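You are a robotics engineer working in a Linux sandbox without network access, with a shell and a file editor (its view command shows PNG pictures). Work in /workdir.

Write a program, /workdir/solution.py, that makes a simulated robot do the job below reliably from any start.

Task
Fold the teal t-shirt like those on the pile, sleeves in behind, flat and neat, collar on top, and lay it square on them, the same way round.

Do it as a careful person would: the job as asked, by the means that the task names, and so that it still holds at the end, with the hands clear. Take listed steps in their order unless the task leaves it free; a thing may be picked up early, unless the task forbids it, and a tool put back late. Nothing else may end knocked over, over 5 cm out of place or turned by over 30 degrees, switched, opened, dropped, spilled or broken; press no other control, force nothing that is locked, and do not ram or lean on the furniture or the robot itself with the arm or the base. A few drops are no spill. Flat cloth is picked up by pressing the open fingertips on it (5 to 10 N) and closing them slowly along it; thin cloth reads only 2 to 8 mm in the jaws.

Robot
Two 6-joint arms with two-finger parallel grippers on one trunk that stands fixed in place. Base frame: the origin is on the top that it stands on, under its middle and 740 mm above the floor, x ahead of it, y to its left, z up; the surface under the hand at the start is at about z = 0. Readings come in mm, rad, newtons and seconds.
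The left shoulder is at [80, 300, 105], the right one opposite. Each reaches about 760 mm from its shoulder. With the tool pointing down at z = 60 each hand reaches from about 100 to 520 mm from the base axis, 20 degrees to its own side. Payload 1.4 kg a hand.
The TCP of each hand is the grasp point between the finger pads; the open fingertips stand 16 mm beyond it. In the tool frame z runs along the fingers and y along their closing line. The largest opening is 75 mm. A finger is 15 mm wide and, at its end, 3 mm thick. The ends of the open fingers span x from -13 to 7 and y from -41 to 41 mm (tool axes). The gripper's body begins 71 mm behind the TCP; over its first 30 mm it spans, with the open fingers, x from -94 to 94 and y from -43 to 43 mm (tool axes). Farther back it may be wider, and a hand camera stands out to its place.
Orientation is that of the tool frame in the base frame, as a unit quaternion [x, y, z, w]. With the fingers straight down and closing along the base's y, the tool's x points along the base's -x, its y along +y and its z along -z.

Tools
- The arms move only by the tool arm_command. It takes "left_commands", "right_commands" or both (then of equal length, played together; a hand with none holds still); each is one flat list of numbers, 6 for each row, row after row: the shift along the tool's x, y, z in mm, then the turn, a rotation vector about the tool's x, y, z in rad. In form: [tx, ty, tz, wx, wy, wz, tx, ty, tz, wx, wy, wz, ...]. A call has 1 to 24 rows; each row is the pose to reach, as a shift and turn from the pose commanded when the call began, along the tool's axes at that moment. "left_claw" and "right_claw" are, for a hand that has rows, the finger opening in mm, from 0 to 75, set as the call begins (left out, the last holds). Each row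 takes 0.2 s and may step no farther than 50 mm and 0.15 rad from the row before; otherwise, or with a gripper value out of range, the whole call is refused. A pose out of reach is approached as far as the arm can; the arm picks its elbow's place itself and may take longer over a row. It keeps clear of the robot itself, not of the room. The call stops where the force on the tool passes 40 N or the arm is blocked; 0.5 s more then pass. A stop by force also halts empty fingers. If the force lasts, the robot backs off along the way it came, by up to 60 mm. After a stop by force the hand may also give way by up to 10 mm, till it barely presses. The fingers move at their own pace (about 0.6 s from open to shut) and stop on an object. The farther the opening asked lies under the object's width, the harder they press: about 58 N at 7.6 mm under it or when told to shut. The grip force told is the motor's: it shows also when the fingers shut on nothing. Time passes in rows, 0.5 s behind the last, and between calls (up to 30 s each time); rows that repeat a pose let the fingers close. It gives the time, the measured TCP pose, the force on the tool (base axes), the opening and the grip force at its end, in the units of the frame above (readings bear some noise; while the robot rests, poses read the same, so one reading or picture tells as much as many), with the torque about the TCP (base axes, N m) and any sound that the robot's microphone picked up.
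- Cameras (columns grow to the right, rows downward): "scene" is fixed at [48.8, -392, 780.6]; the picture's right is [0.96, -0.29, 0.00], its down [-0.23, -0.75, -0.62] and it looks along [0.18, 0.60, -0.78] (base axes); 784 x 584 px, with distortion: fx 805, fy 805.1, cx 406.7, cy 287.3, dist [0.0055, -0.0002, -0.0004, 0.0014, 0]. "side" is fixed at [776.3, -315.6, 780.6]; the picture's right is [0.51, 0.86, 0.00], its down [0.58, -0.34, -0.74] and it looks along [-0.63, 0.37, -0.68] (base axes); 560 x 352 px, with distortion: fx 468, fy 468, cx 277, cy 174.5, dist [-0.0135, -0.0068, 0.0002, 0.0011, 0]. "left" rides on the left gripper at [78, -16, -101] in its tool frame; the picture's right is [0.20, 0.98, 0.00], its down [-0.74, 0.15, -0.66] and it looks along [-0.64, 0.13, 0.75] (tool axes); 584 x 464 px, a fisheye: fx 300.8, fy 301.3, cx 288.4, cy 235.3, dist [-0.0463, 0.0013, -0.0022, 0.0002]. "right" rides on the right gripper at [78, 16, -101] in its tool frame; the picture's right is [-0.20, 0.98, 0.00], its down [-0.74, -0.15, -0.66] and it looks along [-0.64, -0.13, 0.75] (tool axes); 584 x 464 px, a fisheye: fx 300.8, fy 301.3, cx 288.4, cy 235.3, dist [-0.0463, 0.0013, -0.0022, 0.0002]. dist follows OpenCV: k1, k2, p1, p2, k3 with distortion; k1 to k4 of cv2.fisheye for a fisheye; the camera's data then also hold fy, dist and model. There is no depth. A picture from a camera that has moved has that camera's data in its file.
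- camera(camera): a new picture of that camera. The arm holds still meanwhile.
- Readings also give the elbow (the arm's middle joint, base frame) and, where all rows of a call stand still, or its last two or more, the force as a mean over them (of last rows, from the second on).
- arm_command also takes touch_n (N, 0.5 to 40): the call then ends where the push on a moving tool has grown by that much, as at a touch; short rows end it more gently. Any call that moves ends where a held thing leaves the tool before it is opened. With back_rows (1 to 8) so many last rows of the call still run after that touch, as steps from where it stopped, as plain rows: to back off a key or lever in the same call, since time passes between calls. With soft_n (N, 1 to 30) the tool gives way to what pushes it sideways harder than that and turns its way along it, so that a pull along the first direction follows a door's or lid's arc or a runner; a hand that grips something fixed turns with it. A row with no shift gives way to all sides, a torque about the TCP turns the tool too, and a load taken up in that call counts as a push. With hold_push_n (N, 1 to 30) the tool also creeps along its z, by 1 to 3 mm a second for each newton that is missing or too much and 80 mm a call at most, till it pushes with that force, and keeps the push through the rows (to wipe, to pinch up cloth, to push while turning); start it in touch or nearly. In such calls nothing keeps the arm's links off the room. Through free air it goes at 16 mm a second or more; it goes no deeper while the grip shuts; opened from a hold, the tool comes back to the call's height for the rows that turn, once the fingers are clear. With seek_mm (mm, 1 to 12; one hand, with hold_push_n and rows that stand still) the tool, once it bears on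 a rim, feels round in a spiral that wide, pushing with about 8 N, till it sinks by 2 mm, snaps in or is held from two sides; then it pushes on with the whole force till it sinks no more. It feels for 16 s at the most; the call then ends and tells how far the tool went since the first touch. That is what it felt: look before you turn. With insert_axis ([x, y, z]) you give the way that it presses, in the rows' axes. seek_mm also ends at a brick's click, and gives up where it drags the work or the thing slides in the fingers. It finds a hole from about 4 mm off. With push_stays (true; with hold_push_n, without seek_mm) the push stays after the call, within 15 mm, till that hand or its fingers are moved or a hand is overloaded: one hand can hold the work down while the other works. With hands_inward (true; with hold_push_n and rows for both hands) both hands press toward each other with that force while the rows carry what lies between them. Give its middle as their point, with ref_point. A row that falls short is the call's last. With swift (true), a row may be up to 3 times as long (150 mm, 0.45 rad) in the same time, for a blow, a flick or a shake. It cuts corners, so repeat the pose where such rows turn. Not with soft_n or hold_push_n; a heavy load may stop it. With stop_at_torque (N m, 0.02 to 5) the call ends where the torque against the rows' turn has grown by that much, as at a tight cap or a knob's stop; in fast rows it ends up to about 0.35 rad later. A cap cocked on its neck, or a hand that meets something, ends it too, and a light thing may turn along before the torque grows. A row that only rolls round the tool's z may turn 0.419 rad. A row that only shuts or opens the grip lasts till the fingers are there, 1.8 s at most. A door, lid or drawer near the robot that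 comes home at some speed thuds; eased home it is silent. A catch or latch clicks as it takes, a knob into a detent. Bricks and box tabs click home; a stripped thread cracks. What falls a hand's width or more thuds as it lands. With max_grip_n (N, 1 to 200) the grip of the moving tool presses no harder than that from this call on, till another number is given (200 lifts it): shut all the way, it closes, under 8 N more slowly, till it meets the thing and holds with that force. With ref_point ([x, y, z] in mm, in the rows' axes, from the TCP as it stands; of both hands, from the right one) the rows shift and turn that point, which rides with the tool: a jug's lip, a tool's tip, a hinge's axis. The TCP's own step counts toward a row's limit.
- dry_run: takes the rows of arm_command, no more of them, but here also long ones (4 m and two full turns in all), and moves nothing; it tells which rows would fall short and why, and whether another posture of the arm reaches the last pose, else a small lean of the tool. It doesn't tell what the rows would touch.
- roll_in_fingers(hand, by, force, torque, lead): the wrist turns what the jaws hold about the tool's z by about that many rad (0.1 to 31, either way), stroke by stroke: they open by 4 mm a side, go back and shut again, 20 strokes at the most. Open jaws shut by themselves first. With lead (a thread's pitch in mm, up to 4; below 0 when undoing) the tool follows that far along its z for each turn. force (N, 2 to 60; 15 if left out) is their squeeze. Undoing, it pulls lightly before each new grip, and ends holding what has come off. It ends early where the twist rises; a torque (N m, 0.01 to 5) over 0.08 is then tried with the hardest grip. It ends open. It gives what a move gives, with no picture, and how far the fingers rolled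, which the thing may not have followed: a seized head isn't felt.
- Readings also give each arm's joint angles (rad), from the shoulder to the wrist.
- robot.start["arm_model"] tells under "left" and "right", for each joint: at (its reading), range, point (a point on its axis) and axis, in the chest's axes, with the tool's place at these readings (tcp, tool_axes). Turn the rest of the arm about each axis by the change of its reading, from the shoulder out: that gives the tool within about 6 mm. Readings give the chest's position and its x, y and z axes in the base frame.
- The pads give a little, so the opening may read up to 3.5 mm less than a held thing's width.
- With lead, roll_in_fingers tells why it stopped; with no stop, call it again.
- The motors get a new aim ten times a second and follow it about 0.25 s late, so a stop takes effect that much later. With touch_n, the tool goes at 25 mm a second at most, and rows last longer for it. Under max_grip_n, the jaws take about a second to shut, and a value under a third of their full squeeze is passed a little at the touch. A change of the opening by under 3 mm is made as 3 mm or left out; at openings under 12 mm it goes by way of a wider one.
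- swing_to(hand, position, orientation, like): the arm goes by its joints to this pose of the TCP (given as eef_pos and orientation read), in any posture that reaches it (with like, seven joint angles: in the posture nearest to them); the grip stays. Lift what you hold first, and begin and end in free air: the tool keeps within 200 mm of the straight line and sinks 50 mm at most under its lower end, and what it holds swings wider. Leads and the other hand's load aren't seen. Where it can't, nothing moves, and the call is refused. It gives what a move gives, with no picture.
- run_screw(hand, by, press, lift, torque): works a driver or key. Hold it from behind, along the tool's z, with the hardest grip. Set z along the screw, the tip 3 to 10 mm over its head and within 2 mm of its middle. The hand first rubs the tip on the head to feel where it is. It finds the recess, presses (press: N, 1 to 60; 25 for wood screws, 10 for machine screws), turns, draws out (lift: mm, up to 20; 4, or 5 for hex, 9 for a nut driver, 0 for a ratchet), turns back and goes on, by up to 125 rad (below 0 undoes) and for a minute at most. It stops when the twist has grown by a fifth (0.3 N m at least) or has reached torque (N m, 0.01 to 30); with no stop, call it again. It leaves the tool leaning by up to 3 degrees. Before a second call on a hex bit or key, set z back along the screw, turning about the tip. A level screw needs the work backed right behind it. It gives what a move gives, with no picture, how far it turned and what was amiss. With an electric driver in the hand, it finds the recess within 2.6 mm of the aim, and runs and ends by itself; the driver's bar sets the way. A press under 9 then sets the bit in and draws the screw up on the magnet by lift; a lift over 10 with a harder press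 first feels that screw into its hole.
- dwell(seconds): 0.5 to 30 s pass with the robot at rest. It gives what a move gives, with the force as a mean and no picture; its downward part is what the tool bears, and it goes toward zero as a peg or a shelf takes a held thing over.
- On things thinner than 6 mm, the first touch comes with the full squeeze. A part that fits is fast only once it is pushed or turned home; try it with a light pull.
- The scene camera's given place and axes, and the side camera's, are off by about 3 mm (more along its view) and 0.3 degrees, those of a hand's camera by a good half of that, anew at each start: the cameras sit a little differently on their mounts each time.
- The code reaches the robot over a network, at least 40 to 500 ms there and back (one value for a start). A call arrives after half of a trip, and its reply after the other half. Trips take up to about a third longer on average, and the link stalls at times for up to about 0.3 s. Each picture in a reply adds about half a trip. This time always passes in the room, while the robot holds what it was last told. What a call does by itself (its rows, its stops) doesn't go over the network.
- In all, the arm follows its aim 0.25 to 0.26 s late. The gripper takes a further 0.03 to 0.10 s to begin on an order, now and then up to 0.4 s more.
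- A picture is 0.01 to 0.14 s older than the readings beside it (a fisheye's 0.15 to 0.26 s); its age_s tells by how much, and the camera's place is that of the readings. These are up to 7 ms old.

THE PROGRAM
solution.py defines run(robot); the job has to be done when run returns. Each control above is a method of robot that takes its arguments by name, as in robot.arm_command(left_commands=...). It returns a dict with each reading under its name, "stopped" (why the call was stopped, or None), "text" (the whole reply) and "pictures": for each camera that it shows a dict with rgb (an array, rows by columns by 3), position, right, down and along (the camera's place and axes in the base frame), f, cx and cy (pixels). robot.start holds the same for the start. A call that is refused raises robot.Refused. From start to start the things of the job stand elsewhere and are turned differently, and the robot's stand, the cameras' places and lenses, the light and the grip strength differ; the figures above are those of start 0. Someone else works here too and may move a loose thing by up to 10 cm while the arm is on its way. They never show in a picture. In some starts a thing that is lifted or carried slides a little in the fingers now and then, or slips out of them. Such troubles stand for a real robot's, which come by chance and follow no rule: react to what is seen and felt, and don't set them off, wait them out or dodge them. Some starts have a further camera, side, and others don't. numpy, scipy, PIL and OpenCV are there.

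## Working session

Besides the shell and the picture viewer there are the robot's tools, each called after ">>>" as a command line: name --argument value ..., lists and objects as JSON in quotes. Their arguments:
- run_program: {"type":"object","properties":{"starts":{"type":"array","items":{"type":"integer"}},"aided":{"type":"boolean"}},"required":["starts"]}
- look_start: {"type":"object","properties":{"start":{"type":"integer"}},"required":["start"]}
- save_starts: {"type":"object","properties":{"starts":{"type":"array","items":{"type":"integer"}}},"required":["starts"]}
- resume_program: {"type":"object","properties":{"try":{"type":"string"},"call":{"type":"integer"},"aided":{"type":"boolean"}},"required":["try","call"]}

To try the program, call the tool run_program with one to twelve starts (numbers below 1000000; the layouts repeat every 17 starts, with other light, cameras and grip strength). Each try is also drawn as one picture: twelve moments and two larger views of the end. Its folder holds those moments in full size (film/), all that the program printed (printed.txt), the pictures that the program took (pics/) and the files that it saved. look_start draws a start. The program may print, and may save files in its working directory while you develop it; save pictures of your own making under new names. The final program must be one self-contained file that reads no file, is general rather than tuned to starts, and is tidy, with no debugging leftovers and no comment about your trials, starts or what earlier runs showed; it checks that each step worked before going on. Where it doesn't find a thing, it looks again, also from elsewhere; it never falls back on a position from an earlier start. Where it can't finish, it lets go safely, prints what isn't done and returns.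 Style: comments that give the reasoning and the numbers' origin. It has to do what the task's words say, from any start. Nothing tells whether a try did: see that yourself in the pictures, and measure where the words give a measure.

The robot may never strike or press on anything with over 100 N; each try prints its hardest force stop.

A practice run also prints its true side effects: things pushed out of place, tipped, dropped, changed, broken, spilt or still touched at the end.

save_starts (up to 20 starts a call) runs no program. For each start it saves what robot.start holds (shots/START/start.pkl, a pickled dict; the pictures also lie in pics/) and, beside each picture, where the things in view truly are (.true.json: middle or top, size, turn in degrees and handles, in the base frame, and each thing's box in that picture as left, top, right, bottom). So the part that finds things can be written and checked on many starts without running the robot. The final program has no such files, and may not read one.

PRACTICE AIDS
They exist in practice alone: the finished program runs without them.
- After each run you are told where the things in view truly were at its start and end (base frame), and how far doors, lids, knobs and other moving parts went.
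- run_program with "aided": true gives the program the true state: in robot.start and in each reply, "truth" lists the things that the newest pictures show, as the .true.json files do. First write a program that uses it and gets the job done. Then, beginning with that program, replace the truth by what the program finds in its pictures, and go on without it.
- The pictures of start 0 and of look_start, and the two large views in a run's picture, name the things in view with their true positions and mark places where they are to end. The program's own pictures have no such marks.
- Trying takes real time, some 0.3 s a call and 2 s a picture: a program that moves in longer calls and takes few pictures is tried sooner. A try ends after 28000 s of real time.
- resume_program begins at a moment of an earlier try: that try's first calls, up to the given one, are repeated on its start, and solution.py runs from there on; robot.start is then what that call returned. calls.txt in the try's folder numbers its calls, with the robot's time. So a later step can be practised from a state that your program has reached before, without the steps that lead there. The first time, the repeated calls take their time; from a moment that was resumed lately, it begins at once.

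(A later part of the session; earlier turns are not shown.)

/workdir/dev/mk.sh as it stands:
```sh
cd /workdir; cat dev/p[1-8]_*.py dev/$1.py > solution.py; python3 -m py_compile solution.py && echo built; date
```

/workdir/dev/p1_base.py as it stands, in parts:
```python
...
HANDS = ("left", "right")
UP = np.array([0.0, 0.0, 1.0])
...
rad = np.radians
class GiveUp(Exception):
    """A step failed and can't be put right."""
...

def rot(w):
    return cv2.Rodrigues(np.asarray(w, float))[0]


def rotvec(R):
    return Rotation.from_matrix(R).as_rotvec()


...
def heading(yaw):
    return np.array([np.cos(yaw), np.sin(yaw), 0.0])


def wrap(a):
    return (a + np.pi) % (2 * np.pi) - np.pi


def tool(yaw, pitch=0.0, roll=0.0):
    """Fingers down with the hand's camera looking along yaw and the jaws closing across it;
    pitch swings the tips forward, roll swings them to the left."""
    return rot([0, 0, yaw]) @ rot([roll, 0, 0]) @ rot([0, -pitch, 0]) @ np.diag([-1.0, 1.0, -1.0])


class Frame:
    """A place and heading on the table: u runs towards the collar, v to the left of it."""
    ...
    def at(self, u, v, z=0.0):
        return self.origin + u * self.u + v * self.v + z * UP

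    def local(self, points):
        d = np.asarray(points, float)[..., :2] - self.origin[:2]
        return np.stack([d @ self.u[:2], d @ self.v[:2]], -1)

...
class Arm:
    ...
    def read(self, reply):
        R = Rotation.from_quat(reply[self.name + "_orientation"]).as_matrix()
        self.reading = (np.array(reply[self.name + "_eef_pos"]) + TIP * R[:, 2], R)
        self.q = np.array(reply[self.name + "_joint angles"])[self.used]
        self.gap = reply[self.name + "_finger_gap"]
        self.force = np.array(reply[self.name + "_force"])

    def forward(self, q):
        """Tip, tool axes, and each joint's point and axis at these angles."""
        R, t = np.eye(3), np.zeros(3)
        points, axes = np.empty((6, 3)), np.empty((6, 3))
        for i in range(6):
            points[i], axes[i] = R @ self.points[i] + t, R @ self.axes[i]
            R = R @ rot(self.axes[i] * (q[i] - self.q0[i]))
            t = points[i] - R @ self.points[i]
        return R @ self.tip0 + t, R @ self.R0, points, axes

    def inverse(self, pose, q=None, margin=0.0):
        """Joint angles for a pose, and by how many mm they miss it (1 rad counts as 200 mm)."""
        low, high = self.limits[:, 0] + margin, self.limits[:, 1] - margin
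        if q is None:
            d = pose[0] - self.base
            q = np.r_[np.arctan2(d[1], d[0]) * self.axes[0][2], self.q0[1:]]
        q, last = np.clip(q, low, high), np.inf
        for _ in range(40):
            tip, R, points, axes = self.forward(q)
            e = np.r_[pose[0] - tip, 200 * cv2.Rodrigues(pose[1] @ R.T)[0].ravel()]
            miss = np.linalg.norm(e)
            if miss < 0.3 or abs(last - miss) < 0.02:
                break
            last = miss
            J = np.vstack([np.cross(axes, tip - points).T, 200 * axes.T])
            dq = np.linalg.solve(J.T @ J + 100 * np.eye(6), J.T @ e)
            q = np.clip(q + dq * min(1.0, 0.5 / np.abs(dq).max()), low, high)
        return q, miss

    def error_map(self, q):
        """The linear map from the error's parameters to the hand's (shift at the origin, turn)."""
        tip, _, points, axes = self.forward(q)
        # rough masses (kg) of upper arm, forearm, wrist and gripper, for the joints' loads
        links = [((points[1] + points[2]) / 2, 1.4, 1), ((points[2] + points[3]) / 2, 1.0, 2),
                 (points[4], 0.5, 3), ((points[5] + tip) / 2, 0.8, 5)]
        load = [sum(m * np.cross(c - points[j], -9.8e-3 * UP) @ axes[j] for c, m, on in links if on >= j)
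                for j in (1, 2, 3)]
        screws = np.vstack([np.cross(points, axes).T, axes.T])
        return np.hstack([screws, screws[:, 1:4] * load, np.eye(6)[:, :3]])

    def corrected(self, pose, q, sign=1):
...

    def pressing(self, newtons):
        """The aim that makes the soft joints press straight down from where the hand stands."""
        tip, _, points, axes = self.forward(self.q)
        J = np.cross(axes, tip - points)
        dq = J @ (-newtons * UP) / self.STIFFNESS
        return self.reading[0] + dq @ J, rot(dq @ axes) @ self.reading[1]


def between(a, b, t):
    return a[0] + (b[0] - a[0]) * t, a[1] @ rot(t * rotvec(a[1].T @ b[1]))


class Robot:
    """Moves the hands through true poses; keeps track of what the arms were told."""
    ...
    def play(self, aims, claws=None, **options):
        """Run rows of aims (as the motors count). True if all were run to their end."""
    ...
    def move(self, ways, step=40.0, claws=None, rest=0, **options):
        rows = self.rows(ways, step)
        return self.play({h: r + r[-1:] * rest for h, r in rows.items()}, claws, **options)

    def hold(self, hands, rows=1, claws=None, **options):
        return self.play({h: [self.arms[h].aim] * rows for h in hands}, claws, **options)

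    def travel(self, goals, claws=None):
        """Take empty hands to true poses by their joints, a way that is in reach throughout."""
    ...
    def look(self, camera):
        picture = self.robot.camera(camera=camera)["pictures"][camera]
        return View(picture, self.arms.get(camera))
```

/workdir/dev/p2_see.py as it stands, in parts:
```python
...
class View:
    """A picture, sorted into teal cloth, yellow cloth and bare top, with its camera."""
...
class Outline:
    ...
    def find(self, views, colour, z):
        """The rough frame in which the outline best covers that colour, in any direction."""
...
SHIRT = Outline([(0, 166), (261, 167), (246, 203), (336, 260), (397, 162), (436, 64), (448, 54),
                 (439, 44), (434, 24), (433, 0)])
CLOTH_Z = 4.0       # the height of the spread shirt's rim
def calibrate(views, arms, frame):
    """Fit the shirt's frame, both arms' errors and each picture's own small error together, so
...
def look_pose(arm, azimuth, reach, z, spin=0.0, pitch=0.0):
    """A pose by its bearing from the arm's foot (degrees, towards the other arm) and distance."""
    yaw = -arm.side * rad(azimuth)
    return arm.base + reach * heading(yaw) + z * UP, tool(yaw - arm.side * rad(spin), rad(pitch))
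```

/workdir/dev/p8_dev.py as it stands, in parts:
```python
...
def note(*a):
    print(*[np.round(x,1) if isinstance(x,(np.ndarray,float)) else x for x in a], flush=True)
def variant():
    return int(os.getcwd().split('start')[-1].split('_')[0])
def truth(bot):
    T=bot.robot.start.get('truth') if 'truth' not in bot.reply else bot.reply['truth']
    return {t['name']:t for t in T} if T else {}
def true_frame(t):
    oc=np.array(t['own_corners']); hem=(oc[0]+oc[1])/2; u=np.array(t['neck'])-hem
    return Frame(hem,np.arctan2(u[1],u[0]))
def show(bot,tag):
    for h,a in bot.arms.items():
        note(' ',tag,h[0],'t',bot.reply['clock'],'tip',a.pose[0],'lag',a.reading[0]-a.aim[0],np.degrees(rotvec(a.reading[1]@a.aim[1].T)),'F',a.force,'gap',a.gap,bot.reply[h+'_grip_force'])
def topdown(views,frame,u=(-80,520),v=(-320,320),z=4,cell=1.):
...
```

```bash
cd /workdir/dev; python3 - <<'E'
s=open('p1_base.py').read()
s=s.replace('''def rot(w):
    return cv2.Rodrigues(np.asarray(w, float))[0]
''','''def rot(w):
    return Rotation.from_rotvec(w).as_matrix()
''')
a=s.index('    def forward(self, q):'); b=s.index('    def pressing(self')
s=s[:a]+'''    def forward(self, q):
        """Tip, tool axes, and each joint's point and axis at these angles (or rows of them)."""
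        R, t = np.tile(np.eye(3), q.shape[:-1] + (1, 1)), 0.0
        points, axes = [], []
        for i in range(6):
            points.append(R @ self.points[i] + t)
            axes.append(R @ self.axes[i])
            R = R @ rot(self.axes[i] * (q[..., i, None] - self.q0[i]))
            t = points[i] - R @ self.points[i]
        return R @ self.tip0 + t, R @ self.R0, np.stack(points, -2), np.stack(axes, -2)

    def inverse(self, pose, q=None, margin=0.0):
        """Joint angles for a pose (or rows of poses), and by how many mm they miss it, with
        1 rad counted as 200 mm."""
        low, high = self.limits[:, 0] + margin, self.limits[:, 1] - margin
        if q is None:
            d = pose[0] - self.base
            q = np.tile(self.q0, d.shape[:-1] + (1,))
            q[..., 0] = np.arctan2(d[..., 1], d[..., 0]) * self.axes[0][2]
        q, last = np.clip(q, low, high), np.inf
        for _ in range(25):
            tip, R, points, axes = self.forward(q)
            e = np.concatenate([pose[0] - tip, 200 * rotvec(pose[1] @ R.swapaxes(-1, -2))], -1)
            miss = np.linalg.norm(e, axis=-1)
            if np.all((miss < 0.3) | (abs(last - miss) < 0.05)):
                break
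            last = miss
            J = np.concatenate([np.cross(axes, tip[..., None, :] - points), 200 * axes], -1)
            dq = np.linalg.solve(J @ J.swapaxes(-1, -2) + 100 * np.eye(6), J @ e[..., None])[..., 0]
            q = np.clip(q + dq / np.maximum(1.0, 2 * abs(dq).max(-1, keepdims=True)), low, high)
        return q, miss

    def error_map(self, q):
        """The linear map from the error's parameters to the hand's (shift at the origin, turn)."""
        tip, _, points, axes = self.forward(q)
        p, a = np.moveaxis(points, -2, 0), np.moveaxis(axes, -2, 0)
        # rough masses (kg) of upper arm, forearm, wrist and gripper, for the joints' loads
        links = [((p[1] + p[2]) / 2, 1.4, 1), ((p[2] + p[3]) / 2, 1.0, 2), (p[4], 0.5, 3), ((p[5] + tip) / 2, 0.8, 5)]
        load = np.stack([sum(m * (np.cross(c - p[j], -9.8e-3 * UP) * a[j]).sum(-1) for c, m, on in links if on >= j)
                         for j in (1, 2, 3)], -1)
        screws = np.concatenate([np.cross(points, axes), axes], -1).swapaxes(-1, -2)
        shift = np.broadcast_to(np.eye(6)[:, :3], screws.shape[:-1] + (3,))
        return np.concatenate([screws, screws[..., 1:4] * load[..., None, :], shift], -1)

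    def corrected(self, pose, q, sign=1):
        """A read pose made true (sign 1), or a true one as the motors would read it (-1)."""
        e = sign * self.error_map(q) @ self.error
        return pose[0] + e[..., :3] + np.cross(e[..., 3:], pose[0]), rot(e[..., 3:]) @ pose[1]

    @property
    def pose(self):
        return self.corrected(self.reading, self.q)

    def for_motors(self, pose, q=None):
        q, _ = self.inverse(pose, q)
        return self.corrected(pose, q, -1), q

    def reaches(self, pose, margin=0.06):
        """Whether the true pose can be taken, with every joint that far (rad) from its end and
        the elbow bent by 25 degrees more, where the arm still follows its aim well."""
        aim, q = self.for_motors(pose)
        q, miss = self.inverse(aim, q, margin)
        return (miss < 1.5) & (q[..., 2] > self.limits[2, 0] + 0.45)

'''+s[b:]
open('p1_base.py','w').write(s)
E
cat > off.py <<'E'
# offline helper: loads the library and a saved start
import pickle,glob,sys,numpy as np,time
G={}
def lib():
    src=''.join(open(f).read() for f in sorted(glob.glob('/workdir/dev/p[1-8]_*.py')))
    exec(compile(src,'lib','exec'),G); return G
class Fake:
    def __init__(s,n): s.start=pickle.load(open(f'/workdir/shots/{n}/start.pkl','rb'))
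LAY={0:((152,-191),50,(498,-328),55),1:((112,108),-7,(381,-321),-17),2:((130,75),1,(316,-400),28),3:((122,62),-6.5,(309,-384),7),4:((178,28),15,(348,-330),24),5:((160,151),-11.5,(295,-350),-8),6:((107,-126),18,(261,-517),-26),7:((226,-108),57,(423,-302),74),8:((165,82),2,(352,-386),22),9:((156,14),18,(365,-392),-10),10:((108,-17),11.5,(287,-400),-28),11:((160,0),17,(299,-408),14),12:((151,-200),56,(421,-280),66),13:((161,-45),40,(475,-335),77),14:((174,164),-20,(318,-377),-8),15:((159,132),-19,(271,-352),25),16:((156,22),-12,(338,-437),5)}
E
cat > t1.py <<'E'
from off import *
globals().update(lib())
bot=Robot(Fake(7)); A=bot.arms
arm=A['left']
t=time.time(); print(arm.reaches((np.array([400.,100,20]),tool(0.3))),time.time()-t)
P=np.array([[x,y,z] for x in range(100,700,20) for y in range(-200,400,20) for z in (5,170)],float)
R=np.tile(tool(0.0,rad(20)),(len(P),1,1))
t=time.time(); ok=arm.reaches((P,R)); print(ok.mean(),len(P),time.time()-t)
# pinch reach maps: least pitch that reaches, per heading
for yaw in (-15,15,55):
  print('yaw',yaw,'left arm; rows x, columns y from 300 to -200; digit = least pitch/10 (yaw slack 0 | 25)')
  for x in range(700,99,-50):
    line=''
    for slack in (0,25):
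      for y in range(300,-201,-50):
        c=[(p,d) for p in (0,10,20,30,40) for d in ((0,) if not slack else (0,-slack,slack))]
        ok=arm.reaches((np.tile([x,y,15.],(len(c),1)),np.array([tool(rad(yaw+d),rad(p)) for p,d in c])))
        line+=(str(c[np.argmax(ok)][0]//10) if ok.any() else '.')+' '
      line+='  |  '
    print('%4d'%x,line)
E
python3 t1.py
```

```text
True 0.007849454879760742
0.5366666666666666 1800 0.6998288631439209
yaw -15 left arm; rows x, columns y from 300 to -200; digit = least pitch/10 (yaw slack 0 | 25)
 700 4 4 . . . . . . . . .   |  4 4 . . . . . . . . .   |  
 650 3 3 4 4 4 4 . . . . .   |  3 3 4 4 4 4 . . . . .   |  
 600 2 2 2 3 3 3 4 . . . .   |  2 2 2 3 3 3 4 4 . . .   |  
 550 1 1 1 2 2 3 3 4 . . .   |  1 1 1 2 2 3 3 4 4 . .   |  
 500 0 0 0 1 1 2 2 3 4 . .   |  0 0 0 1 1 2 2 3 3 4 .   |  
 450 0 0 0 0 0 1 1 2 3 4 .   |  0 0 0 0 0 0 1 2 3 3 4   |  
 400 0 0 0 0 0 0 0 1 2 3 4   |  0 0 0 0 0 0 0 1 2 3 4   |  
 350 0 0 0 0 0 0 0 0 1 2 4   |  0 0 0 0 0 0 0 0 1 2 3   |  
 300 0 0 0 0 0 0 0 0 0 2 3   |  0 0 0 0 0 0 0 0 0 2 3   |  
 250 0 0 0 0 0 0 0 0 0 1 3   |  0 0 0 0 0 0 0 0 0 1 2   |  
 200 0 0 0 0 0 0 0 0 0 0 2   |  0 0 0 0 0 0 0 0 0 0 2   |  
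 150 0 0 0 0 0 0 0 0 0 0 2   |  0 0 0 0 0 0 0 0 0 0 2   |  
 100 0 0 0 0 0 0 0 0 0 0 1   |  0 0 0 0 0 0 0 0 0 0 0   |  
yaw 15 left arm; rows x, columns y from 300 to -200; digit = least pitch/10 (yaw slack 0 | 25)
 700 4 . . . . . . . . . .   |  4 4 . . . . . . . . .   |  
 650 3 3 4 4 . . . . . . .   |  3 3 4 4 4 4 . . . . .   |  
 600 2 2 3 3 3 4 . . . . .   |  2 2 2 3 3 3 4 . . . .   |  
 550 1 1 1 2 2 3 4 . . . .   |  1 1 1 2 2 3 3 4 . . .   |  
 500 0 0 0 1 1 2 2 4 . . .   |  0 0 0 0 1 2 2 3 4 . .   |  
 450 0 0 0 0 0 0 1 2 4 . .   |  0 0 0 0 0 0 1 2 3 4 .   |  
 400 0 0 0 0 0 0 0 1 3 . .   |  0 0 0 0 0 0 0 0 2 3 .   |  
 350 0 0 0 0 0 0 0 0 1 4 .   |  0 0 0 0 0 0 0 0 0 3 4   |  
 300 0 0 0 0 0 0 0 0 0 2 .   |  0 0 0 0 0 0 0 0 0 2 3   |  
 250 0 0 0 0 0 0 0 0 0 0 .   |  0 0 0 0 0 0 0 0 0 0 3   |  
 200 0 0 0 0 0 0 0 0 0 0 .   |  0 0 0 0 0 0 0 0 0 0 2   |  
 150 0 0 0 0 0 0 0 0 0 0 .   |  0 0 0 0 0 0 0 0 0 0 2   |  
 100 0 0 0 0 0 0 0 0 0 0 0   |  0 0 0 0 0 0 0 0 0 0 0   |  
yaw 55 left arm; rows x, columns y from 300 to -200; digit = least pitch/10 (yaw slack 0 | 25)
 700 . . . . . . . . . . .   |  . . . . . . . . . . .   |  
 650 . . . . . . . . . . .   |  4 4 4 . . . . . . . .   |  
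 600 3 3 4 . . . . . . . .   |  2 3 3 3 4 . . . . . .   |  
 550 1 1 1 2 . . . . . . .   |  0 0 1 2 2 3 . . . . .   |  
 500 0 0 0 0 0 . . . . . .   |  0 0 0 0 0 0 3 . . . .   |  
 450 0 0 0 0 0 0 0 . . . .   |  0 0 0 0 0 0 0 3 . . .   |  
 400 0 0 0 0 0 0 0 0 . . .   |  0 0 0 0 0 0 0 0 . . .   |  
 350 0 0 0 0 0 0 0 0 0 . .   |  0 0 0 0 0 0 0 0 0 . .   |  
 300 0 0 0 0 0 0 0 0 0 0 .   |  0 0 0 0 0 0 0 0 0 0 .   |  
 250 0 0 0 0 0 0 0 0 0 . .   |  0 0 0 0 0 0 0 0 0 0 .   |  
 200 0 0 0 0 0 0 0 . . . .   |  0 0 0 0 0 0 0 0 0 0 .   |  
 150 0 0 0 0 0 . . . . . .   |  0 0 0 0 0 0 0 0 0 0 0   |  
 100 0 0 0 . . . . . . . .   |  0 0 0 0 0 0 0 0 0 0 0   |  
```

```bash
cd /workdir/dev; cat > p3_cloth.py <<'E'


# ---------------------------------------------------------------- handling cloth

def pinch_pose(arm, point, line, pitches=(0, 10, 20, 30, 38), turns=(0, -12, 12, -25, 25)):
    """The plainest pose with both fingertips level on the point and the jaws closing across a
    line of that heading; None if there is none in reach."""
    d = point - arm.base
    bearing = np.arctan2(d[1], d[0])
    options = [(pitch + abs(turn) + 10 * abs(wrap(line + flip - bearing)), tool(line + flip + rad(turn), rad(pitch)))
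               for pitch in pitches for turn in turns for flip in (0, np.pi)]
    turns = np.array([R for _, R in sorted(options, key=lambda o: o[0])])
    good = arm.reaches((np.tile(point + 15 * UP, (len(turns), 1)), turns))
    return (point, turns[np.argmax(good)]) if good.any() else None


def leaned(arm, points, first, last=None):
    """Poses through the points, turning from the first tool axes to the last. Each leans away
    from the arm's foot as little as its reach needs. None if a point is out of reach."""
    points, leans = np.array(points), rad(np.arange(0, 61, 5))
    n = len(points)
    turn = rotvec((first if last is None else last) @ first.T)
    plain = rot(np.linspace(0, 1, n)[:, None] * turn) @ first
    hinge = np.cross(points - arm.base, UP)
    hinge /= np.linalg.norm(hinge, axis=1)[:, None]
    tried = rot((hinge[:, None] * leans[:, None]).reshape(-1, 3)) @ np.repeat(plain, len(leans), 0)
    good = arm.reaches((np.repeat(points, len(leans), 0), tried)).reshape(n, -1)
    if not good.any(1).all():
        return None
    need = leans[good.argmax(1)]
    way = np.r_[0, np.cumsum(np.linalg.norm(np.diff(points, axis=0), axis=1))]
    lean = (need - abs(way - way[:, None]) * rad(0.25)).max(1)      # at most a degree in 4 mm
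    return list(zip(points, rot(hinge * lean[:, None]) @ plain))


def dense(corners, step=25.0):
    """Points along a polygonal way, its start left out."""
    corners = np.array(corners, float)
    return np.vstack([a + (b - a) * np.linspace(0, 1, int(np.ceil(np.linalg.norm(b - a) / step)) + 1)[1:, None]
                      for a, b in zip(corners, corners[1:])])


def raised(pose, z):
    return pose[0] + z * UP, pose[1]


E
cat > e5.py <<'E'
def tr(bot,f):
    t=truth(bot).get('teal t-shirt')
    if not t: return
    note('   own',f.local(np.array(t['own_corners'])).round().astype(int).tolist(),'z',[c[2] for c in t['own_corners']],'neck',f.local(np.array(t['neck'])),'top',t['top_z'],'open',t['lies_open'])
def park(arm): return look_pose(arm,-5,230,135)
def survey(bot,f,tag,us=(225,),w=110):
    A=bot.arms; views=[]
    bot.travel({h:park(A[h]) for h in HANDS},claws={h:0 for h in HANDS})
    views+=[bot.look(c) for c in bot.fixed]; tr(bot,f)
    for h in HANDS:
        a=A[h]
        for u in us:
            best=None
            for turn in (90,70,50,30,0):
                yaw=f.yaw-a.side*rad(turn)
                way=leaned(a,[f.at(u,0,130)-heading(yaw)*40],tool(yaw))
                if way and way[0][1][2,2]<-0.95: best=way[0]; break
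            if best is None: continue
            bot.travel({h:best}); views.append(bot.look(h))
        bot.travel({h:park(a)})
    cv2.imwrite(tag+'.png',topdown(views,f,z=10))
    pickle.dump([(v.picture,v.arm and v.arm.name,v.error_map) for v in views],open(tag+'.pkl','wb'))
    return views
def pinch(bot,poses,V):
    A=bot.arms; H=list(poses)
    bot.travel({h:leaned(A[h],[poses[h][0]+70*UP],poses[h][1])[0] for h in H},claws={h:V['open'] for h in H})
    bot.move({h:[raised(poses[h],12)] for h in H},step=20,rest=1); show(bot,'hover')
    bot.move({h:[raised(poses[h],-3)] for h in H},step=8); show(bot,'touch')
    if V['mode']=='hold':
        base={h:(A[h].aim,A[h].reading) for h in H}
        for h in H:
            R=A[h].aim[1]
            bot.hold([h],5,hold_push_n=V['n'],insert_axis=[float(x) for x in R.T@-UP]); show(bot,'press')
            bot.hold([h],5,claws={h:0},hold_push_n=V['n'],insert_axis=[float(x) for x in R.T@-UP])
        show(bot,'shut')
        bot.play({h:[raised(A[h].aim,15*k) for k in (1,2,3)] for h in H})
        for h in H: A[h].aim=A[h].reading
        show(bot,'off')
        return
    rows={}
    for h in H:
        a=A[h]; goal=a.pressing(V['n']); rows[h]=[between(a.aim,goal,t) for t in (.5,1)]
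    bot.play(rows); show(bot,'press')
    if V['mode']=='slow':
        bot.hold(H,7,claws={h:0 for h in H},max_grip_n=V.get('g',40))
    elif V['mode']=='steps':
        for g in (V['open']*.66,V['open']*.35,0): bot.hold(H,1,claws={h:g for h in H})
    else: bot.hold(H,4,claws={h:0 for h in H})
    show(bot,'shut')
def fold(bot,poses,out,height,V,over=15,drag=0,z0=8):
    A=bot.arms; H=list(poses)
    pinch(bot,poses,V)
    up=dense([(0,0,5),(0,0,25),(-height-over,0,height)]); down=dense([(-height-over,0,height),(-height+20,0,height-25),(drag-15,0,25),(drag,0,z0)])
    for tag,way in (('up',up),('down',down)):
        ways={h:leaned(A[h],[poses[h][0]*[1,1,0]+s*out+z*UP for s,_,z in way],poses[h][1]) for h in H}
        if None in ways.values(): raise GiveUp('reach '+str([h for h in H if ways[h] is None]))
        bot.move(ways,step=28); show(bot,tag)
        if tag=='up': [bot.look(c) for c in bot.fixed]; tr(bot,V['f'])
    bot.hold(H,3,claws={h:V.get('rel',25) for h in H})
    bot.move({h:leaned(A[h],[ways[h][-1][0]+z*UP+out*s for s,z in ((4,15),(8,40),(8,80))],poses[h][1]) for h in H},step=25)
def run(robot):
    k=(variant()-7)//17%12
    V=[dict(mode='plain',n=7,open=40),dict(mode='slow',n=7,open=40),dict(mode='plain',n=7,open=25),dict(mode='plain',n=3,open=40),
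       dict(mode='plain',n=11,open=30),dict(mode='hold',n=7,open=40),dict(mode='hold',n=7,open=25),dict(mode='plain',n=7,open=55),
       dict(mode='plain',n=7,open=17),dict(mode='steps',n=7,open=40),dict(mode='slow',n=7,open=25),dict(mode='slow',n=7,open=32,g=7)][k]
    import sys; sys.stdout=open('log.txt','w'); note(V)
    bot=Robot(robot); A=bot.arms
    views=[View(robot.start['pictures'][c],A.get(c)) for c in robot.start['pictures']]
    for a in [(15,330,125,35),(55,170,130,-35),(30,400,100,10,20)]:
        bot.travel({h:look_pose(A[h],*a) for h in HANDS},claws={h:0 for h in HANDS})
        views+=[bot.look(h) for h in HANDS]
    f,sc=SHIRT.find(views,'teal',CLOTH_Z); f,sh=calibrate(views,A,f); note('fine',f,'truth',true_frame(truth(bot)['teal t-shirt'])); V['f']=f
    try:
        for side in (-1,1):
            poses={'left':pinch_pose(A['left'],f.at(385,side*94.5,4),f.yaw),'right':pinch_pose(A['right'],f.at(50,side*94.5,4),f.yaw)}
            fold(bot,poses,side*f.v,170,V)
            survey(bot,f,'fold%d'%(side>0),us=(150,330))
        if k%2: poses={h:(f.at(225,A[h].side*70,8),tool(f.yaw-A[h].side*rad(90),rad(30))) for h in HANDS}
        else: poses={h:(f.at(225,A[h].side*92,4),tool(f.yaw-A[h].side*rad(20),rad(0))) for h in HANDS}
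        note({h:A[h].reaches(poses[h]) for h in HANDS})
        fold(bot,poses,-f.u,235,V,over=5,z0=18)
        survey(bot,f,'fold2',us=(330,))
    except GiveUp as e: note('gave up',e)
E
sh mk.sh e5
cat > t2.py <<'E'
from off import *
globals().update(lib())
bot=Robot(Fake(7)); A=bot.arms
f=Frame((226,-108),rad(57))
def chk(poses,out,height,over=15):
    up=dense([(0,0,5),(0,0,25),(-height-over,0,height)])
    for h in poses:
        t=time.time();w=leaned(A[h],[poses[h][0]*[1,1,0]+s*out+z*UP for s,_,z in up],poses[h][1])
        print(h,A[h].reaches(poses[h]),np.degrees(np.arccos(-poses[h][1][2,2])).round(),w and [round(np.degrees(np.arccos(-R[2,2]))) for p,R in w],time.time()-t)
for side in (-1,1):
    poses={'left':pinch_pose(A['left'],f.at(385,side*94.5,4),f.yaw),'right':pinch_pose(A['right'],f.at(50,side*94.5,4),f.yaw)}
    chk(poses,side*f.v,170)
chk({h:(f.at(225,A[h].side*70,8),tool(f.yaw-A[h].side*rad(90),rad(30))) for h in HANDS},-f.u,235,5)
chk({h:(f.at(225,A[h].side*92,4),tool(f.yaw-A[h].side*rad(20),rad(0))) for h in HANDS},-f.u,235,5)
E
python3 t2.py
```

```text
built
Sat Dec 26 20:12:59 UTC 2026
left True 0.0 [0, 0, 0, 0, 0, 0, 0, 0, 5, 5, 10] 0.02314448356628418
right True 0.0 [0, 0, 0, 0, 0, 0, 0, 0, 5, 5, 10] 0.02249932289123535
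left True 0.0 [0, 0, 0, 0, 0, 0, 5, 5, 10, 15, 20] 0.08139967918395996
right True 0.0 [0, 0, 0, 0, 0, 0, 0, 0, 5, 5, 10] 0.02322554588317871
left True 30.0 [30, 30, 30, 30, 30, 30, 30, 30, 30, 30, 30, 30, 30, 30] 0.09277105331420898
right False 30.0 None 0.10605502128601074
left True 0.0 [0, 0, 0, 0, 0, 0, 0, 0, 5, 10, 10, 15, 20, 25] 0.09276056289672852
right False 0.0 None 0.14716386795043945
```

```bash
cd /workdir/dev; cat > t2.py <<'E'
from off import *
globals().update(lib())
bot=Robot(Fake(7)); A=bot.arms
f=Frame((226,-108),rad(57))
def chk(poses,out,height,over=15):
    up=dense([(0,0,5),(0,0,25),(-height-over,0,height)])
    for h in poses:
        t=time.time();w=leaned(A[h],[poses[h][0]*[1,1,0]+s*out+z*UP for s,_,z in up],poses[h][1])
        R=poses[h][1]
        print(h,A[h].reaches(poses[h]),'head',np.degrees(np.arctan2(-R[1,0],-R[0,0])).round(),np.degrees(np.arccos(-poses[h][1][2,2])).round(),w and [round(np.degrees(np.arccos(-R[2,2]))) for p,R in w],time.time()-t)
for tn in (80,70,60,50):
  for p in (30,38):
    print(tn,p); chk({'right':(f.at(225,-70,8),tool(f.yaw+rad(tn),rad(p)))},-f.u,235,5)
chk({h:pinch_pose(A[h],f.at(225,A[h].side*92,4),f.yaw) for h in HANDS},-f.u,235,5)
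chk({h:pinch_pose(A[h],f.at(225,0,4),f.yaw+rad(90),turns=(0,-12,12,-25,25,-40,40)) for h in HANDS},-f.u,235,5)
E
python3 t2.py
```

```text
80 30
right False head 137.0 30.0 None 0.12390375137329102
80 38
right False head 137.0 38.0 None 0.10671401023864746
70 30
right True head 127.0 30.0 None 0.09877634048461914
70 38
right True head 127.0 38.0 None 0.10382246971130371
60 30
right True head 117.0 30.0 None 0.1111290454864502
60 38
right True head 117.0 38.0 None 0.0991065502166748
50 30
right True head 107.0 30.0 [30, 30, 30, 33, 36, 40, 44, 49, 55, 60, 65, 69, 74, 78] 0.09623146057128906
50 38
right True head 107.0 38.0 [38, 38, 38, 41, 44, 47, 51, 54, 58, 63, 68, 73, 78, 83] 0.09531378746032715
left True head -123.0 0.0 None 0.0921030044555664
right True head 57.0 10.0 None 0.09767961502075195
left True head -33.0 0.0 [0, 0, 0, 0, 0, 0, 5, 10, 10, 15, 20, 20, 25, 30] 0.09443807601928711
right True head -33.0 0.0 None 0.09470486640930176
```

```bash
cd /workdir/dev; python3 - <<'E'
s=open('e5.py').read()
a=s.index('def fold('); b=s.index('def run(')
s=s[:a]+'''def fold(bot,poses,out,height,V,inward=None,drag=0,z0=8):
    A=bot.arms; H=list(poses)
    pinch(bot,poses,V)
    if inward is None: inward=height+15
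    up=dense([(0,0,5),(0,0,25),(-inward,0,height)]); down=dense([(-inward,0,height),(-inward+35,0,height-25),(drag-15,0,z0+17),(drag,0,z0)])
    for tag,way in (('up',up),('down',down)):
        ways={h:leaned(A[h],[poses[h][0]*[1,1,0]+s*out+z*UP for s,_,z in way],poses[h][1]) for h in H}
        if None in ways.values(): raise GiveUp('reach '+str([h for h in H if ways[h] is None]))
        bot.move(ways,step=28); show(bot,tag)
        if tag=='up': [bot.look(c) for c in bot.fixed]; tr(bot,V['f'])
    bot.hold(H,3,claws={h:V.get('rel',25) for h in H})
    bot.move({h:leaned(A[h],[ways[h][-1][0]+z*UP+out*s for s,z in ((4,15),(8,40),(8,80))],poses[h][1]) for h in H},step=25)
def transfer(bot,point,f,pile,V,L=225):
    a=bot.arms['right']; R0=tool(f.yaw-rad(90)); R1=tool(pile.yaw-rad(90))
    pinch(bot,{'right':(point,R0)},V)
    p=point*[1,1,0]; top=42+L+15
    w1=leaned(a,dense([p+10*UP,p+30*UP,p+40*f.u+top*UP]),R0)
    w2=leaned(a,dense([p+40*f.u+top*UP,pile.at(120,0,top)]),R0,R1)
    w3=leaned(a,dense([pile.at(120,0,top),pile.at(110,0,top-20),pile.at(80,0,top-40),pile.at(-100,0,75),pile.at(-112,0,58)]),R1)
    for tag,w in (('up',w1),('over',w2),('lay',w3)):
        if w is None: raise GiveUp('reach '+tag)
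        bot.move({'right':w},step=28,rest=2*(tag=='over')); show(bot,tag); [bot.look(c) for c in bot.fixed]; tr(bot,pile)
    bot.hold(['right'],3,claws={'right':25})
    bot.move({'right':leaned(a,[pile.at(-118,0,70),pile.at(-125,0,100),pile.at(-125,0,170)],R1)},step=25)
    views=[]
    for u in (60,-60):
        bot.travel({'right':leaned(a,[pile.at(u,30,170)],R1)[0]},claws={'right':0}); views.append(bot.look('right'))
    bot.travel({'right':look_pose(a,-50,200,130)}); views+=[bot.look(c) for c in bot.fixed]; tr(bot,pile)
    cv2.imwrite('end.png',topdown(views,pile,(-200,200),(-200,200),55))
'''+s[b:]
a=s.index("        if k%2: poses=")
s=s[:a]+'''        pile=Frame((423,-302),rad(74)); m=k%4
        if m<2:
            if m: poses={'left':(f.at(225,70,8),tool(f.yaw-rad(80),rad(35))),'right':(f.at(225,-70,8),tool(f.yaw+rad(55),rad(35)))}
            else: poses={'left':(f.at(225,90,4),tool(f.yaw-rad(25),rad(0))),'right':(f.at(225,-90,4),tool(f.yaw,rad(15)))}
            note({h:A[h].reaches(poses[h]) for h in HANDS})
            fold(bot,poses,-f.u,235,V,inward=30,drag=200,z0=18)
            survey(bot,f,'fold2',us=(130,))
            transfer(bot,f.at(35,0,10),f,pile,dict(V,open=max(V['open'],40)))
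        else:
            bot.travel({'left':park(A['left'])})
            transfer(bot,f.at(225,0,6),f,pile,dict(V,open=40 if m==2 else 70))
    except GiveUp as e: note('gave up',e)
'''
open('e5.py','w').write(s)
E
sh mk.sh e5
cat > t2.py <<'E'
from off import *
globals().update(lib())
bot=Robot(Fake(7)); A=bot.arms
f=Frame((226,-108),rad(57));pile=Frame((423,-302),rad(74))
def pr(w): print(w and [round(np.degrees(np.arccos(-R[2,2]))) for p,R in w])
for poses in ({'left':(f.at(225,70,8),tool(f.yaw-rad(80),rad(35))),'right':(f.at(225,-70,8),tool(f.yaw+rad(55),rad(35)))},{'left':(f.at(225,90,4),tool(f.yaw-rad(25),rad(0))),'right':(f.at(225,-90,4),tool(f.yaw,rad(15)))}):
    for h in poses:
        print(h,A[h].reaches(poses[h]))
        for way in (dense([(0,0,5),(0,0,25),(-30,0,235)]),dense([(-30,0,235),(5,0,210),(185,0,35),(200,0,18)])):
            pr(leaned(A[h],[poses[h][0]*[1,1,0]-s*f.u+z*UP for s,_,z in way],poses[h][1]))
a=A['right'];R0=tool(f.yaw-rad(90)); R1=tool(pile.yaw-rad(90));top=282
for p in (f.at(225,0),f.at(35,0)):
    print(a.reaches((p+6*UP,R0)))
    pr(leaned(a,dense([p+10*UP,p+30*UP,p+40*f.u+top*UP]),R0))
    pr(leaned(a,dense([p+40*f.u+top*UP,pile.at(120,0,top)]),R0,R1))
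pr(leaned(a,dense([pile.at(120,0,top),pile.at(110,0,top-20),pile.at(80,0,top-40),pile.at(-100,0,75),pile.at(-112,0,58)]),R1))
E
python3 t2.py
```

```text
built
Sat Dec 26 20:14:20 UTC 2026
left True
[35, 35, 35, 35, 35, 35, 35, 35, 35, 35]
[35, 35, 35, 35, 35, 35, 35, 35, 35, 35, 35, 35, 35, 35]
right True
[35, 35, 35, 35, 37, 37, 40, 43, 46, 50]
[46, 43, 40, 37, 37, 35, 35, 35, 35, 35, 35, 35, 35, 35]
left True
[0, 0, 0, 0, 0, 0, 5, 10, 15, 20]
[20, 15, 10, 10, 5, 0, 0, 0, 0, 0, 0, 0, 0, 0]
right True
[15, 15, 15, 20, 25, 25, 30, 35, 40, 45]
[40, 35, 30, 25, 20, 15, 15, 15, 15, 15, 15, 15, 15, 15]
True
[0, 5, 5, 10, 15, 15, 20, 25, 30, 30, 35, 40]
[40, 40, 35, 35, 35, 35, 35, 35, 35, 35, 35, 35, 35]
True
[0, 0, 0, 0, 0, 0, 5, 10, 15, 20, 25, 30]
[30, 30, 30, 30, 30, 30, 30, 35, 35, 35]/workdir/dev/t2.py:5: RuntimeWarning: invalid value encountered in arccos
  def pr(w): print(w and [round(np.degrees(np.arccos(-R[2,2]))) for p,R in w])
Traceback (most recent call last):
  File "/workdir/dev/t2.py", line 16, in <module>
    pr(leaned(a,dense([pile.at(120,0,top),pile.at(110,0,top-20),pile.at(80,0,top-40),pile.at(-100,0,75),pile.at(-112,0,58)]),R1))
    ~~^^^^^^^^^^^^^^^^^^^^^^^^^^^^^^^^^^^^^^^^^^^^^^^^^^^^^^^^^^^^^^^^^^^^^^^^^^^^^^^^^^^^^^^^^^^^^^^^^^^^^^^^^^^^^^^^^^^^^^^^^^^
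  File "/workdir/dev/t2.py", line 5, in pr
    def pr(w): print(w and [round(np.degrees(np.arccos(-R[2,2]))) for p,R in w])
                            ~~~~~^^^^^^^^^^^^^^^^^^^^^^^^^^^^^^^^
ValueError: cannot convert float NaN to integer
```

>>> run_program --starts '[7,24,41,58,75,92,109,126,143,160,177,194]' --aided true

```text
start 7: the program ran to its end; ended at 171 s after 96 calls; force stops 0; side effects: none; picture: runs/007_start7/film.png
truly, at the start (base frame, mm): teal t-shirt middle [353.0, 84.0, 2.0], its own corners (two of the hem, then the upper outer ends) [[89.0, -23.0, 2.0], [364.0, -193.0, 7.0], [628.0, 45.0, 3.0], [202.0, 316.0, 2.0]], the middle of its top edge [462.0, 255.0, 2.0], 100% lying open; folded yellow t-shirt middle [423.0, -302.0, 31.0], turned -16.0 degrees; folded red t-shirt middle [435.0, -297.0, 10.0], turned -18.0 degrees; starch tin middle [177.0, 559.0, 159.0], turned -45.0 degrees
truly, at the end (base frame, mm): teal t-shirt middle [427.0, -325.0, 58.0], its own corners (two of the hem, then the upper outer ends) [[376.0, -229.0, 47.0], [478.0, -285.0, 43.0], [511.0, -291.0, 43.0], [377.0, -222.0, 47.0]], the middle of its top edge [461.0, -266.0, 46.0], 27% lying open; starch tin middle [177.0, 559.0, 159.0], turned -45.0 degrees; folded yellow t-shirt middle [423.0, -302.0, 31.0], turned -16.0 degrees; folded red t-shirt middle [435.0, -297.0, 10.0], turned -18.0 degrees; soap tin middle [85.0, 651.0, 139.0], turned -45.0 degrees

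start 24: the program ran to its end; ended at 172 s after 96 calls; force stops 0; side effects: ropa tee is still touched; picture: runs/007_start24/film.png
truly, at the start (base frame, mm): teal t-shirt middle [353.0, 84.0, 2.0], its own corners (two of the hem, then the upper outer ends) [[89.0, -23.0, 2.0], [364.0, -193.0, 7.0], [628.0, 45.0, 3.0], [202.0, 316.0, 2.0]], the middle of its top edge [462.0, 255.0, 2.0], 100% lying open; folded yellow t-shirt middle [423.0, -302.0, 31.0], turned -16.0 degrees; folded red t-shirt middle [435.0, -297.0, 10.0], turned -18.0 degrees; starch tin middle [177.0, 559.0, 159.0], turned -45.0 degrees
truly, at the end (base frame, mm): teal t-shirt middle [302.0, 258.0, 48.0], its own corners (two of the hem, then the upper outer ends) [[180.0, 208.0, 2.0], [349.0, 277.0, 5.0], [297.0, 221.0, 5.0], [263.0, 250.0, 11.0]], the middle of its top edge [285.0, 314.0, 1.0], 18% lying open; starch tin middle [177.0, 559.0, 159.0], turned -45.0 degrees; folded yellow t-shirt middle [423.0, -302.0, 31.0], turned -16.0 degrees; folded red t-shirt middle [435.0, -297.0, 10.0], turned -18.0 degrees

start 41: the program ran to its end; ended at 136 s after 77 calls; force stops 0; side effects: none; picture: runs/007_start41/film.png
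truly, at the start (base frame, mm): teal t-shirt middle [353.0, 84.0, 2.0], its own corners (two of the hem, then the upper outer ends) [[89.0, -23.0, 2.0], [364.0, -193.0, 7.0], [628.0, 45.0, 3.0], [202.0, 316.0, 2.0]], the middle of its top edge [462.0, 255.0, 2.0], 100% lying open; folded yellow t-shirt middle [423.0, -302.0, 31.0], turned -16.0 degrees; folded red t-shirt middle [435.0, -297.0, 10.0], turned -18.0 degrees; starch tin middle [177.0, 559.0, 159.0], turned -45.0 degrees
truly, at the end (base frame, mm): teal t-shirt middle [458.0, -301.0, 55.0], its own corners (two of the hem, then the upper outer ends) [[437.0, -260.0, 44.0], [531.0, -269.0, 31.0], [529.0, -200.0, 1.0], [469.0, -217.0, 48.0]], the middle of its top edge [451.0, -202.0, 48.0], 28% lying open; starch tin middle [177.0, 559.0, 159.0], turned -45.0 degrees; folded yellow t-shirt middle [423.0, -302.0, 31.0], turned -16.0 degrees; folded red t-shirt middle [435.0, -297.0, 10.0], turned -18.0 degrees; soap tin middle [85.0, 651.0, 139.0], turned -45.0 degrees

start 58: the program ran to its end; ended at 126 s after 77 calls; force stops 0; side effects: none; picture: runs/007_start58/film.png
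truly, at the start (base frame, mm): teal t-shirt middle [353.0, 84.0, 2.0], its own corners (two of the hem, then the upper outer ends) [[89.0, -23.0, 2.0], [364.0, -193.0, 7.0], [628.0, 45.0, 3.0], [202.0, 316.0, 2.0]], the middle of its top edge [462.0, 255.0, 2.0], 100% lying open; folded yellow t-shirt middle [423.0, -302.0, 31.0], turned -16.0 degrees; folded red t-shirt middle [435.0, -297.0, 10.0], turned -18.0 degrees; starch tin middle [177.0, 559.0, 159.0], turned -45.0 degrees
truly, at the end (base frame, mm): teal t-shirt middle [422.0, -301.0, 60.0], its own corners (two of the hem, then the upper outer ends) [[360.0, -183.0, 33.0], [451.0, -255.0, 43.0], [483.0, -207.0, 44.0], [352.0, -185.0, 28.0]], the middle of its top edge [488.0, -251.0, 58.0], 27% lying open; folded yellow t-shirt middle [423.0, -302.0, 31.0], turned -16.0 degrees; folded red t-shirt middle [435.0, -297.0, 10.0], turned -18.0 degrees; soap tin middle [85.0, 651.0, 139.0], turned -45.0 degrees

start 75: the program ran to its end; ended at 154 s after 96 calls; force stops 0; side effects: none; picture: runs/007_start75/film.png
truly, at the start (base frame, mm): teal t-shirt middle [353.0, 84.0, 2.0], its own corners (two of the hem, then the upper outer ends) [[89.0, -23.0, 2.0], [364.0, -193.0, 7.0], [628.0, 45.0, 3.0], [202.0, 316.0, 2.0]], the middle of its top edge [462.0, 255.0, 2.0], 100% lying open; folded yellow t-shirt middle [423.0, -302.0, 31.0], turned -16.0 degrees; folded red t-shirt middle [435.0, -297.0, 10.0], turned -18.0 degrees; starch tin middle [177.0, 559.0, 159.0], turned -45.0 degrees
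truly, at the end (base frame, mm): teal t-shirt middle [419.0, -326.0, 60.0], its own corners (two of the hem, then the upper outer ends) [[415.0, -204.0, 48.0], [453.0, -294.0, 49.0], [470.0, -309.0, 42.0], [349.0, -189.0, 23.0]], the middle of its top edge [450.0, -237.0, 77.0], 26% lying open; starch tin middle [177.0, 559.0, 159.0], turned -45.0 degrees; folded yellow t-shirt middle [423.0, -302.0, 31.0], turned -16.0 degrees; folded red t-shirt middle [435.0, -297.0, 10.0], turned -18.0 degrees; soap tin middle [85.0, 651.0, 139.0], turned -45.0 degrees

start 92: the program ran to its end; ended at 199 s after 106 calls; force stops 0; side effects: ropa tee is still touched; picture: runs/007_start92/film.png
truly, at the start (base frame, mm): teal t-shirt middle [353.0, 84.0, 2.0], its own corners (two of the hem, then the upper outer ends) [[89.0, -23.0, 2.0], [364.0, -193.0, 7.0], [628.0, 45.0, 3.0], [202.0, 316.0, 2.0]], the middle of its top edge [462.0, 255.0, 2.0], 100% lying open; folded yellow t-shirt middle [423.0, -302.0, 31.0], turned -16.0 degrees; folded red t-shirt middle [435.0, -297.0, 10.0], turned -18.0 degrees; starch tin middle [177.0, 559.0, 159.0], turned -45.0 degrees
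truly, at the end (base frame, mm): teal t-shirt middle [291.0, 246.0, 48.0], its own corners (two of the hem, then the upper outer ends) [[188.0, 215.0, 2.0], [363.0, 224.0, 1.0], [331.0, 257.0, 1.0], [250.0, 246.0, 23.0]], the middle of its top edge [266.0, 285.0, 2.0], 18% lying open; starch tin middle [177.0, 559.0, 159.0], turned -45.0 degrees; folded yellow t-shirt middle [423.0, -302.0, 31.0], turned -16.0 degrees; folded red t-shirt middle [435.0, -297.0, 10.0], turned -18.0 degrees; soap tin middle [85.0, 651.0, 139.0], turned -45.0 degrees

start 109: the program ran to its end; ended at 163 s after 84 calls; force stops 0; side effects: none; picture: runs/007_start109/film.png
truly, at the start (base frame, mm): teal t-shirt middle [353.0, 84.0, 2.0], its own corners (two of the hem, then the upper outer ends) [[89.0, -23.0, 2.0], [364.0, -193.0, 7.0], [628.0, 45.0, 3.0], [202.0, 316.0, 2.0]], the middle of its top edge [462.0, 255.0, 2.0], 100% lying open; folded yellow t-shirt middle [423.0, -302.0, 31.0], turned -16.0 degrees; folded red t-shirt middle [435.0, -297.0, 10.0], turned -18.0 degrees; starch tin middle [177.0, 559.0, 159.0], turned -45.0 degrees
truly, at the end (base frame, mm): teal t-shirt middle [442.0, -315.0, 62.0], its own corners (two of the hem, then the upper outer ends) [[413.0, -237.0, 47.0], [499.0, -294.0, 43.0], [494.0, -216.0, 43.0], [471.0, -237.0, 47.0]], the middle of its top edge [495.0, -240.0, 47.0], 24% lying open; starch tin middle [177.0, 559.0, 159.0], turned -45.0 degrees; folded yellow t-shirt middle [423.0, -302.0, 31.0], turned -16.0 degrees; folded red t-shirt middle [435.0, -297.0, 10.0], turned -18.0 degrees; soap tin middle [85.0, 651.0, 139.0], turned -45.0 degrees

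start 126: the program ran to its end; ended at 135 s after 77 calls; force stops 0; side effects: none; picture: runs/007_start126/film.png
truly, at the start (base frame, mm): teal t-shirt middle [353.0, 84.0, 2.0], its own corners (two of the hem, then the upper outer ends) [[89.0, -23.0, 2.0], [364.0, -193.0, 7.0], [628.0, 45.0, 3.0], [202.0, 316.0, 2.0]], the middle of its top edge [462.0, 255.0, 2.0], 100% lying open; folded yellow t-shirt middle [423.0, -302.0, 31.0], turned -16.0 degrees; folded red t-shirt middle [435.0, -297.0, 10.0], turned -18.0 degrees
truly, at the end (base frame, mm): teal t-shirt middle [417.0, -310.0, 53.0], its own corners (two of the hem, then the upper outer ends) [[394.0, -194.0, 43.0], [401.0, -258.0, 43.0], [547.0, -259.0, 12.0], [329.0, -192.0, 4.0]], the middle of its top edge [469.0, -256.0, 58.0], 30% lying open; starch tin middle [177.0, 559.0, 159.0], turned -45.0 degrees; folded yellow t-shirt middle [423.0, -302.0, 31.0], turned -16.0 degrees; folded red t-shirt middle [435.0, -297.0, 10.0], turned -18.0 degrees

start 143: the program ran to its end; ended at 171 s after 96 calls; force stops 0; side effects: none; picture: runs/007_start143/film.png
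truly, at the start (base frame, mm): teal t-shirt middle [353.0, 84.0, 2.0], its own corners (two of the hem, then the upper outer ends) [[89.0, -23.0, 2.0], [364.0, -193.0, 7.0], [628.0, 45.0, 3.0], [202.0, 316.0, 2.0]], the middle of its top edge [462.0, 255.0, 2.0], 100% lying open; folded yellow t-shirt middle [423.0, -302.0, 31.0], turned -16.0 degrees; folded red t-shirt middle [435.0, -297.0, 10.0], turned -18.0 degrees
truly, at the end (base frame, mm): teal t-shirt middle [301.0, -2.0, 17.0], its own corners (two of the hem, then the upper outer ends) [[285.0, -63.0, 2.0], [357.0, -104.0, 4.0], [443.0, 26.0, 1.0], [149.0, 8.0, 1.0]], the middle of its top edge [260.0, 116.0, 2.0], 38% lying open; folded yellow t-shirt middle [423.0, -302.0, 31.0], turned -16.0 degrees; folded red t-shirt middle [435.0, -297.0, 10.0], turned -18.0 degrees

start 160: the program ran to its end; ended at 171 s after 104 calls; force stops 0; side effects: ropa tee is still touched; picture: runs/007_start160/film.png
truly, at the start (base frame, mm): teal t-shirt middle [353.0, 84.0, 2.0], its own corners (two of the hem, then the upper outer ends) [[89.0, -23.0, 2.0], [364.0, -193.0, 7.0], [628.0, 45.0, 3.0], [202.0, 316.0, 2.0]], the middle of its top edge [462.0, 255.0, 2.0], 100% lying open; folded yellow t-shirt middle [423.0, -302.0, 31.0], turned -16.0 degrees; folded red t-shirt middle [435.0, -297.0, 10.0], turned -18.0 degrees
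truly, at the end (base frame, mm): teal t-shirt middle [305.0, 253.0, 48.0], its own corners (two of the hem, then the upper outer ends) [[166.0, 259.0, 2.0], [374.0, 263.0, 4.0], [294.0, 214.0, 5.0], [268.0, 237.0, 14.0]], the middle of its top edge [287.0, 290.0, 4.0], 19% lying open; folded yellow t-shirt middle [423.0, -302.0, 31.0], turned -16.0 degrees; folded red t-shirt middle [435.0, -297.0, 10.0], turned -18.0 degrees

start 177: the program ran to its end; ended at 127 s after 77 calls; force stops 0; side effects: none; picture: runs/007_start177/film.png
truly, at the start (base frame, mm): teal t-shirt middle [353.0, 84.0, 2.0], its own corners (two of the hem, then the upper outer ends) [[89.0, -23.0, 2.0], [364.0, -193.0, 7.0], [628.0, 45.0, 3.0], [202.0, 316.0, 2.0]], the middle of its top edge [462.0, 255.0, 2.0], 100% lying open; folded yellow t-shirt middle [423.0, -302.0, 31.0], turned -16.0 degrees; folded red t-shirt middle [435.0, -297.0, 10.0], turned -18.0 degrees
truly, at the end (base frame, mm): teal t-shirt middle [428.0, -313.0, 57.0], its own corners (two of the hem, then the upper outer ends) [[398.0, -167.0, 21.0], [523.0, -255.0, 44.0], [476.0, -272.0, 66.0], [343.0, -182.0, 10.0]], the middle of its top edge [517.0, -296.0, 65.0], 28% lying open; folded yellow t-shirt middle [423.0, -302.0, 31.0], turned -16.0 degrees; folded red t-shirt middle [435.0, -297.0, 10.0], turned -18.0 degrees; soap tin middle [85.0, 651.0, 139.0], turned -45.0 degrees

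start 194: the program ran to its end; ended at 121 s after 77 calls; force stops 0; side effects: none; picture: runs/007_start194/film.png
truly, at the start (base frame, mm): teal t-shirt middle [353.0, 84.0, 2.0], its own corners (two of the hem, then the upper outer ends) [[89.0, -23.0, 2.0], [364.0, -193.0, 7.0], [628.0, 45.0, 3.0], [202.0, 316.0, 2.0]], the middle of its top edge [462.0, 255.0, 2.0], 100% lying open; folded yellow t-shirt middle [423.0, -302.0, 31.0], turned -16.0 degrees; folded red t-shirt middle [435.0, -297.0, 10.0], turned -18.0 degrees; starch tin middle [177.0, 559.0, 159.0], turned -45.0 degrees
truly, at the end (base frame, mm): teal t-shirt middle [428.0, -304.0, 61.0], its own corners (two of the hem, then the upper outer ends) [[364.0, -192.0, 44.0], [407.0, -269.0, 43.0], [500.0, -229.0, 46.0], [380.0, -172.0, 37.0]], the middle of its top edge [436.0, -243.0, 75.0], 24% lying open; starch tin middle [177.0, 559.0, 159.0], turned -45.0 degrees; folded yellow t-shirt middle [423.0, -302.0, 31.0], turned -16.0 degrees; folded red t-shirt middle [435.0, -297.0, 10.0], turned -18.0 degrees; soap tin middle [85.0, 651.0, 139.0], turned -45.0 degrees
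```

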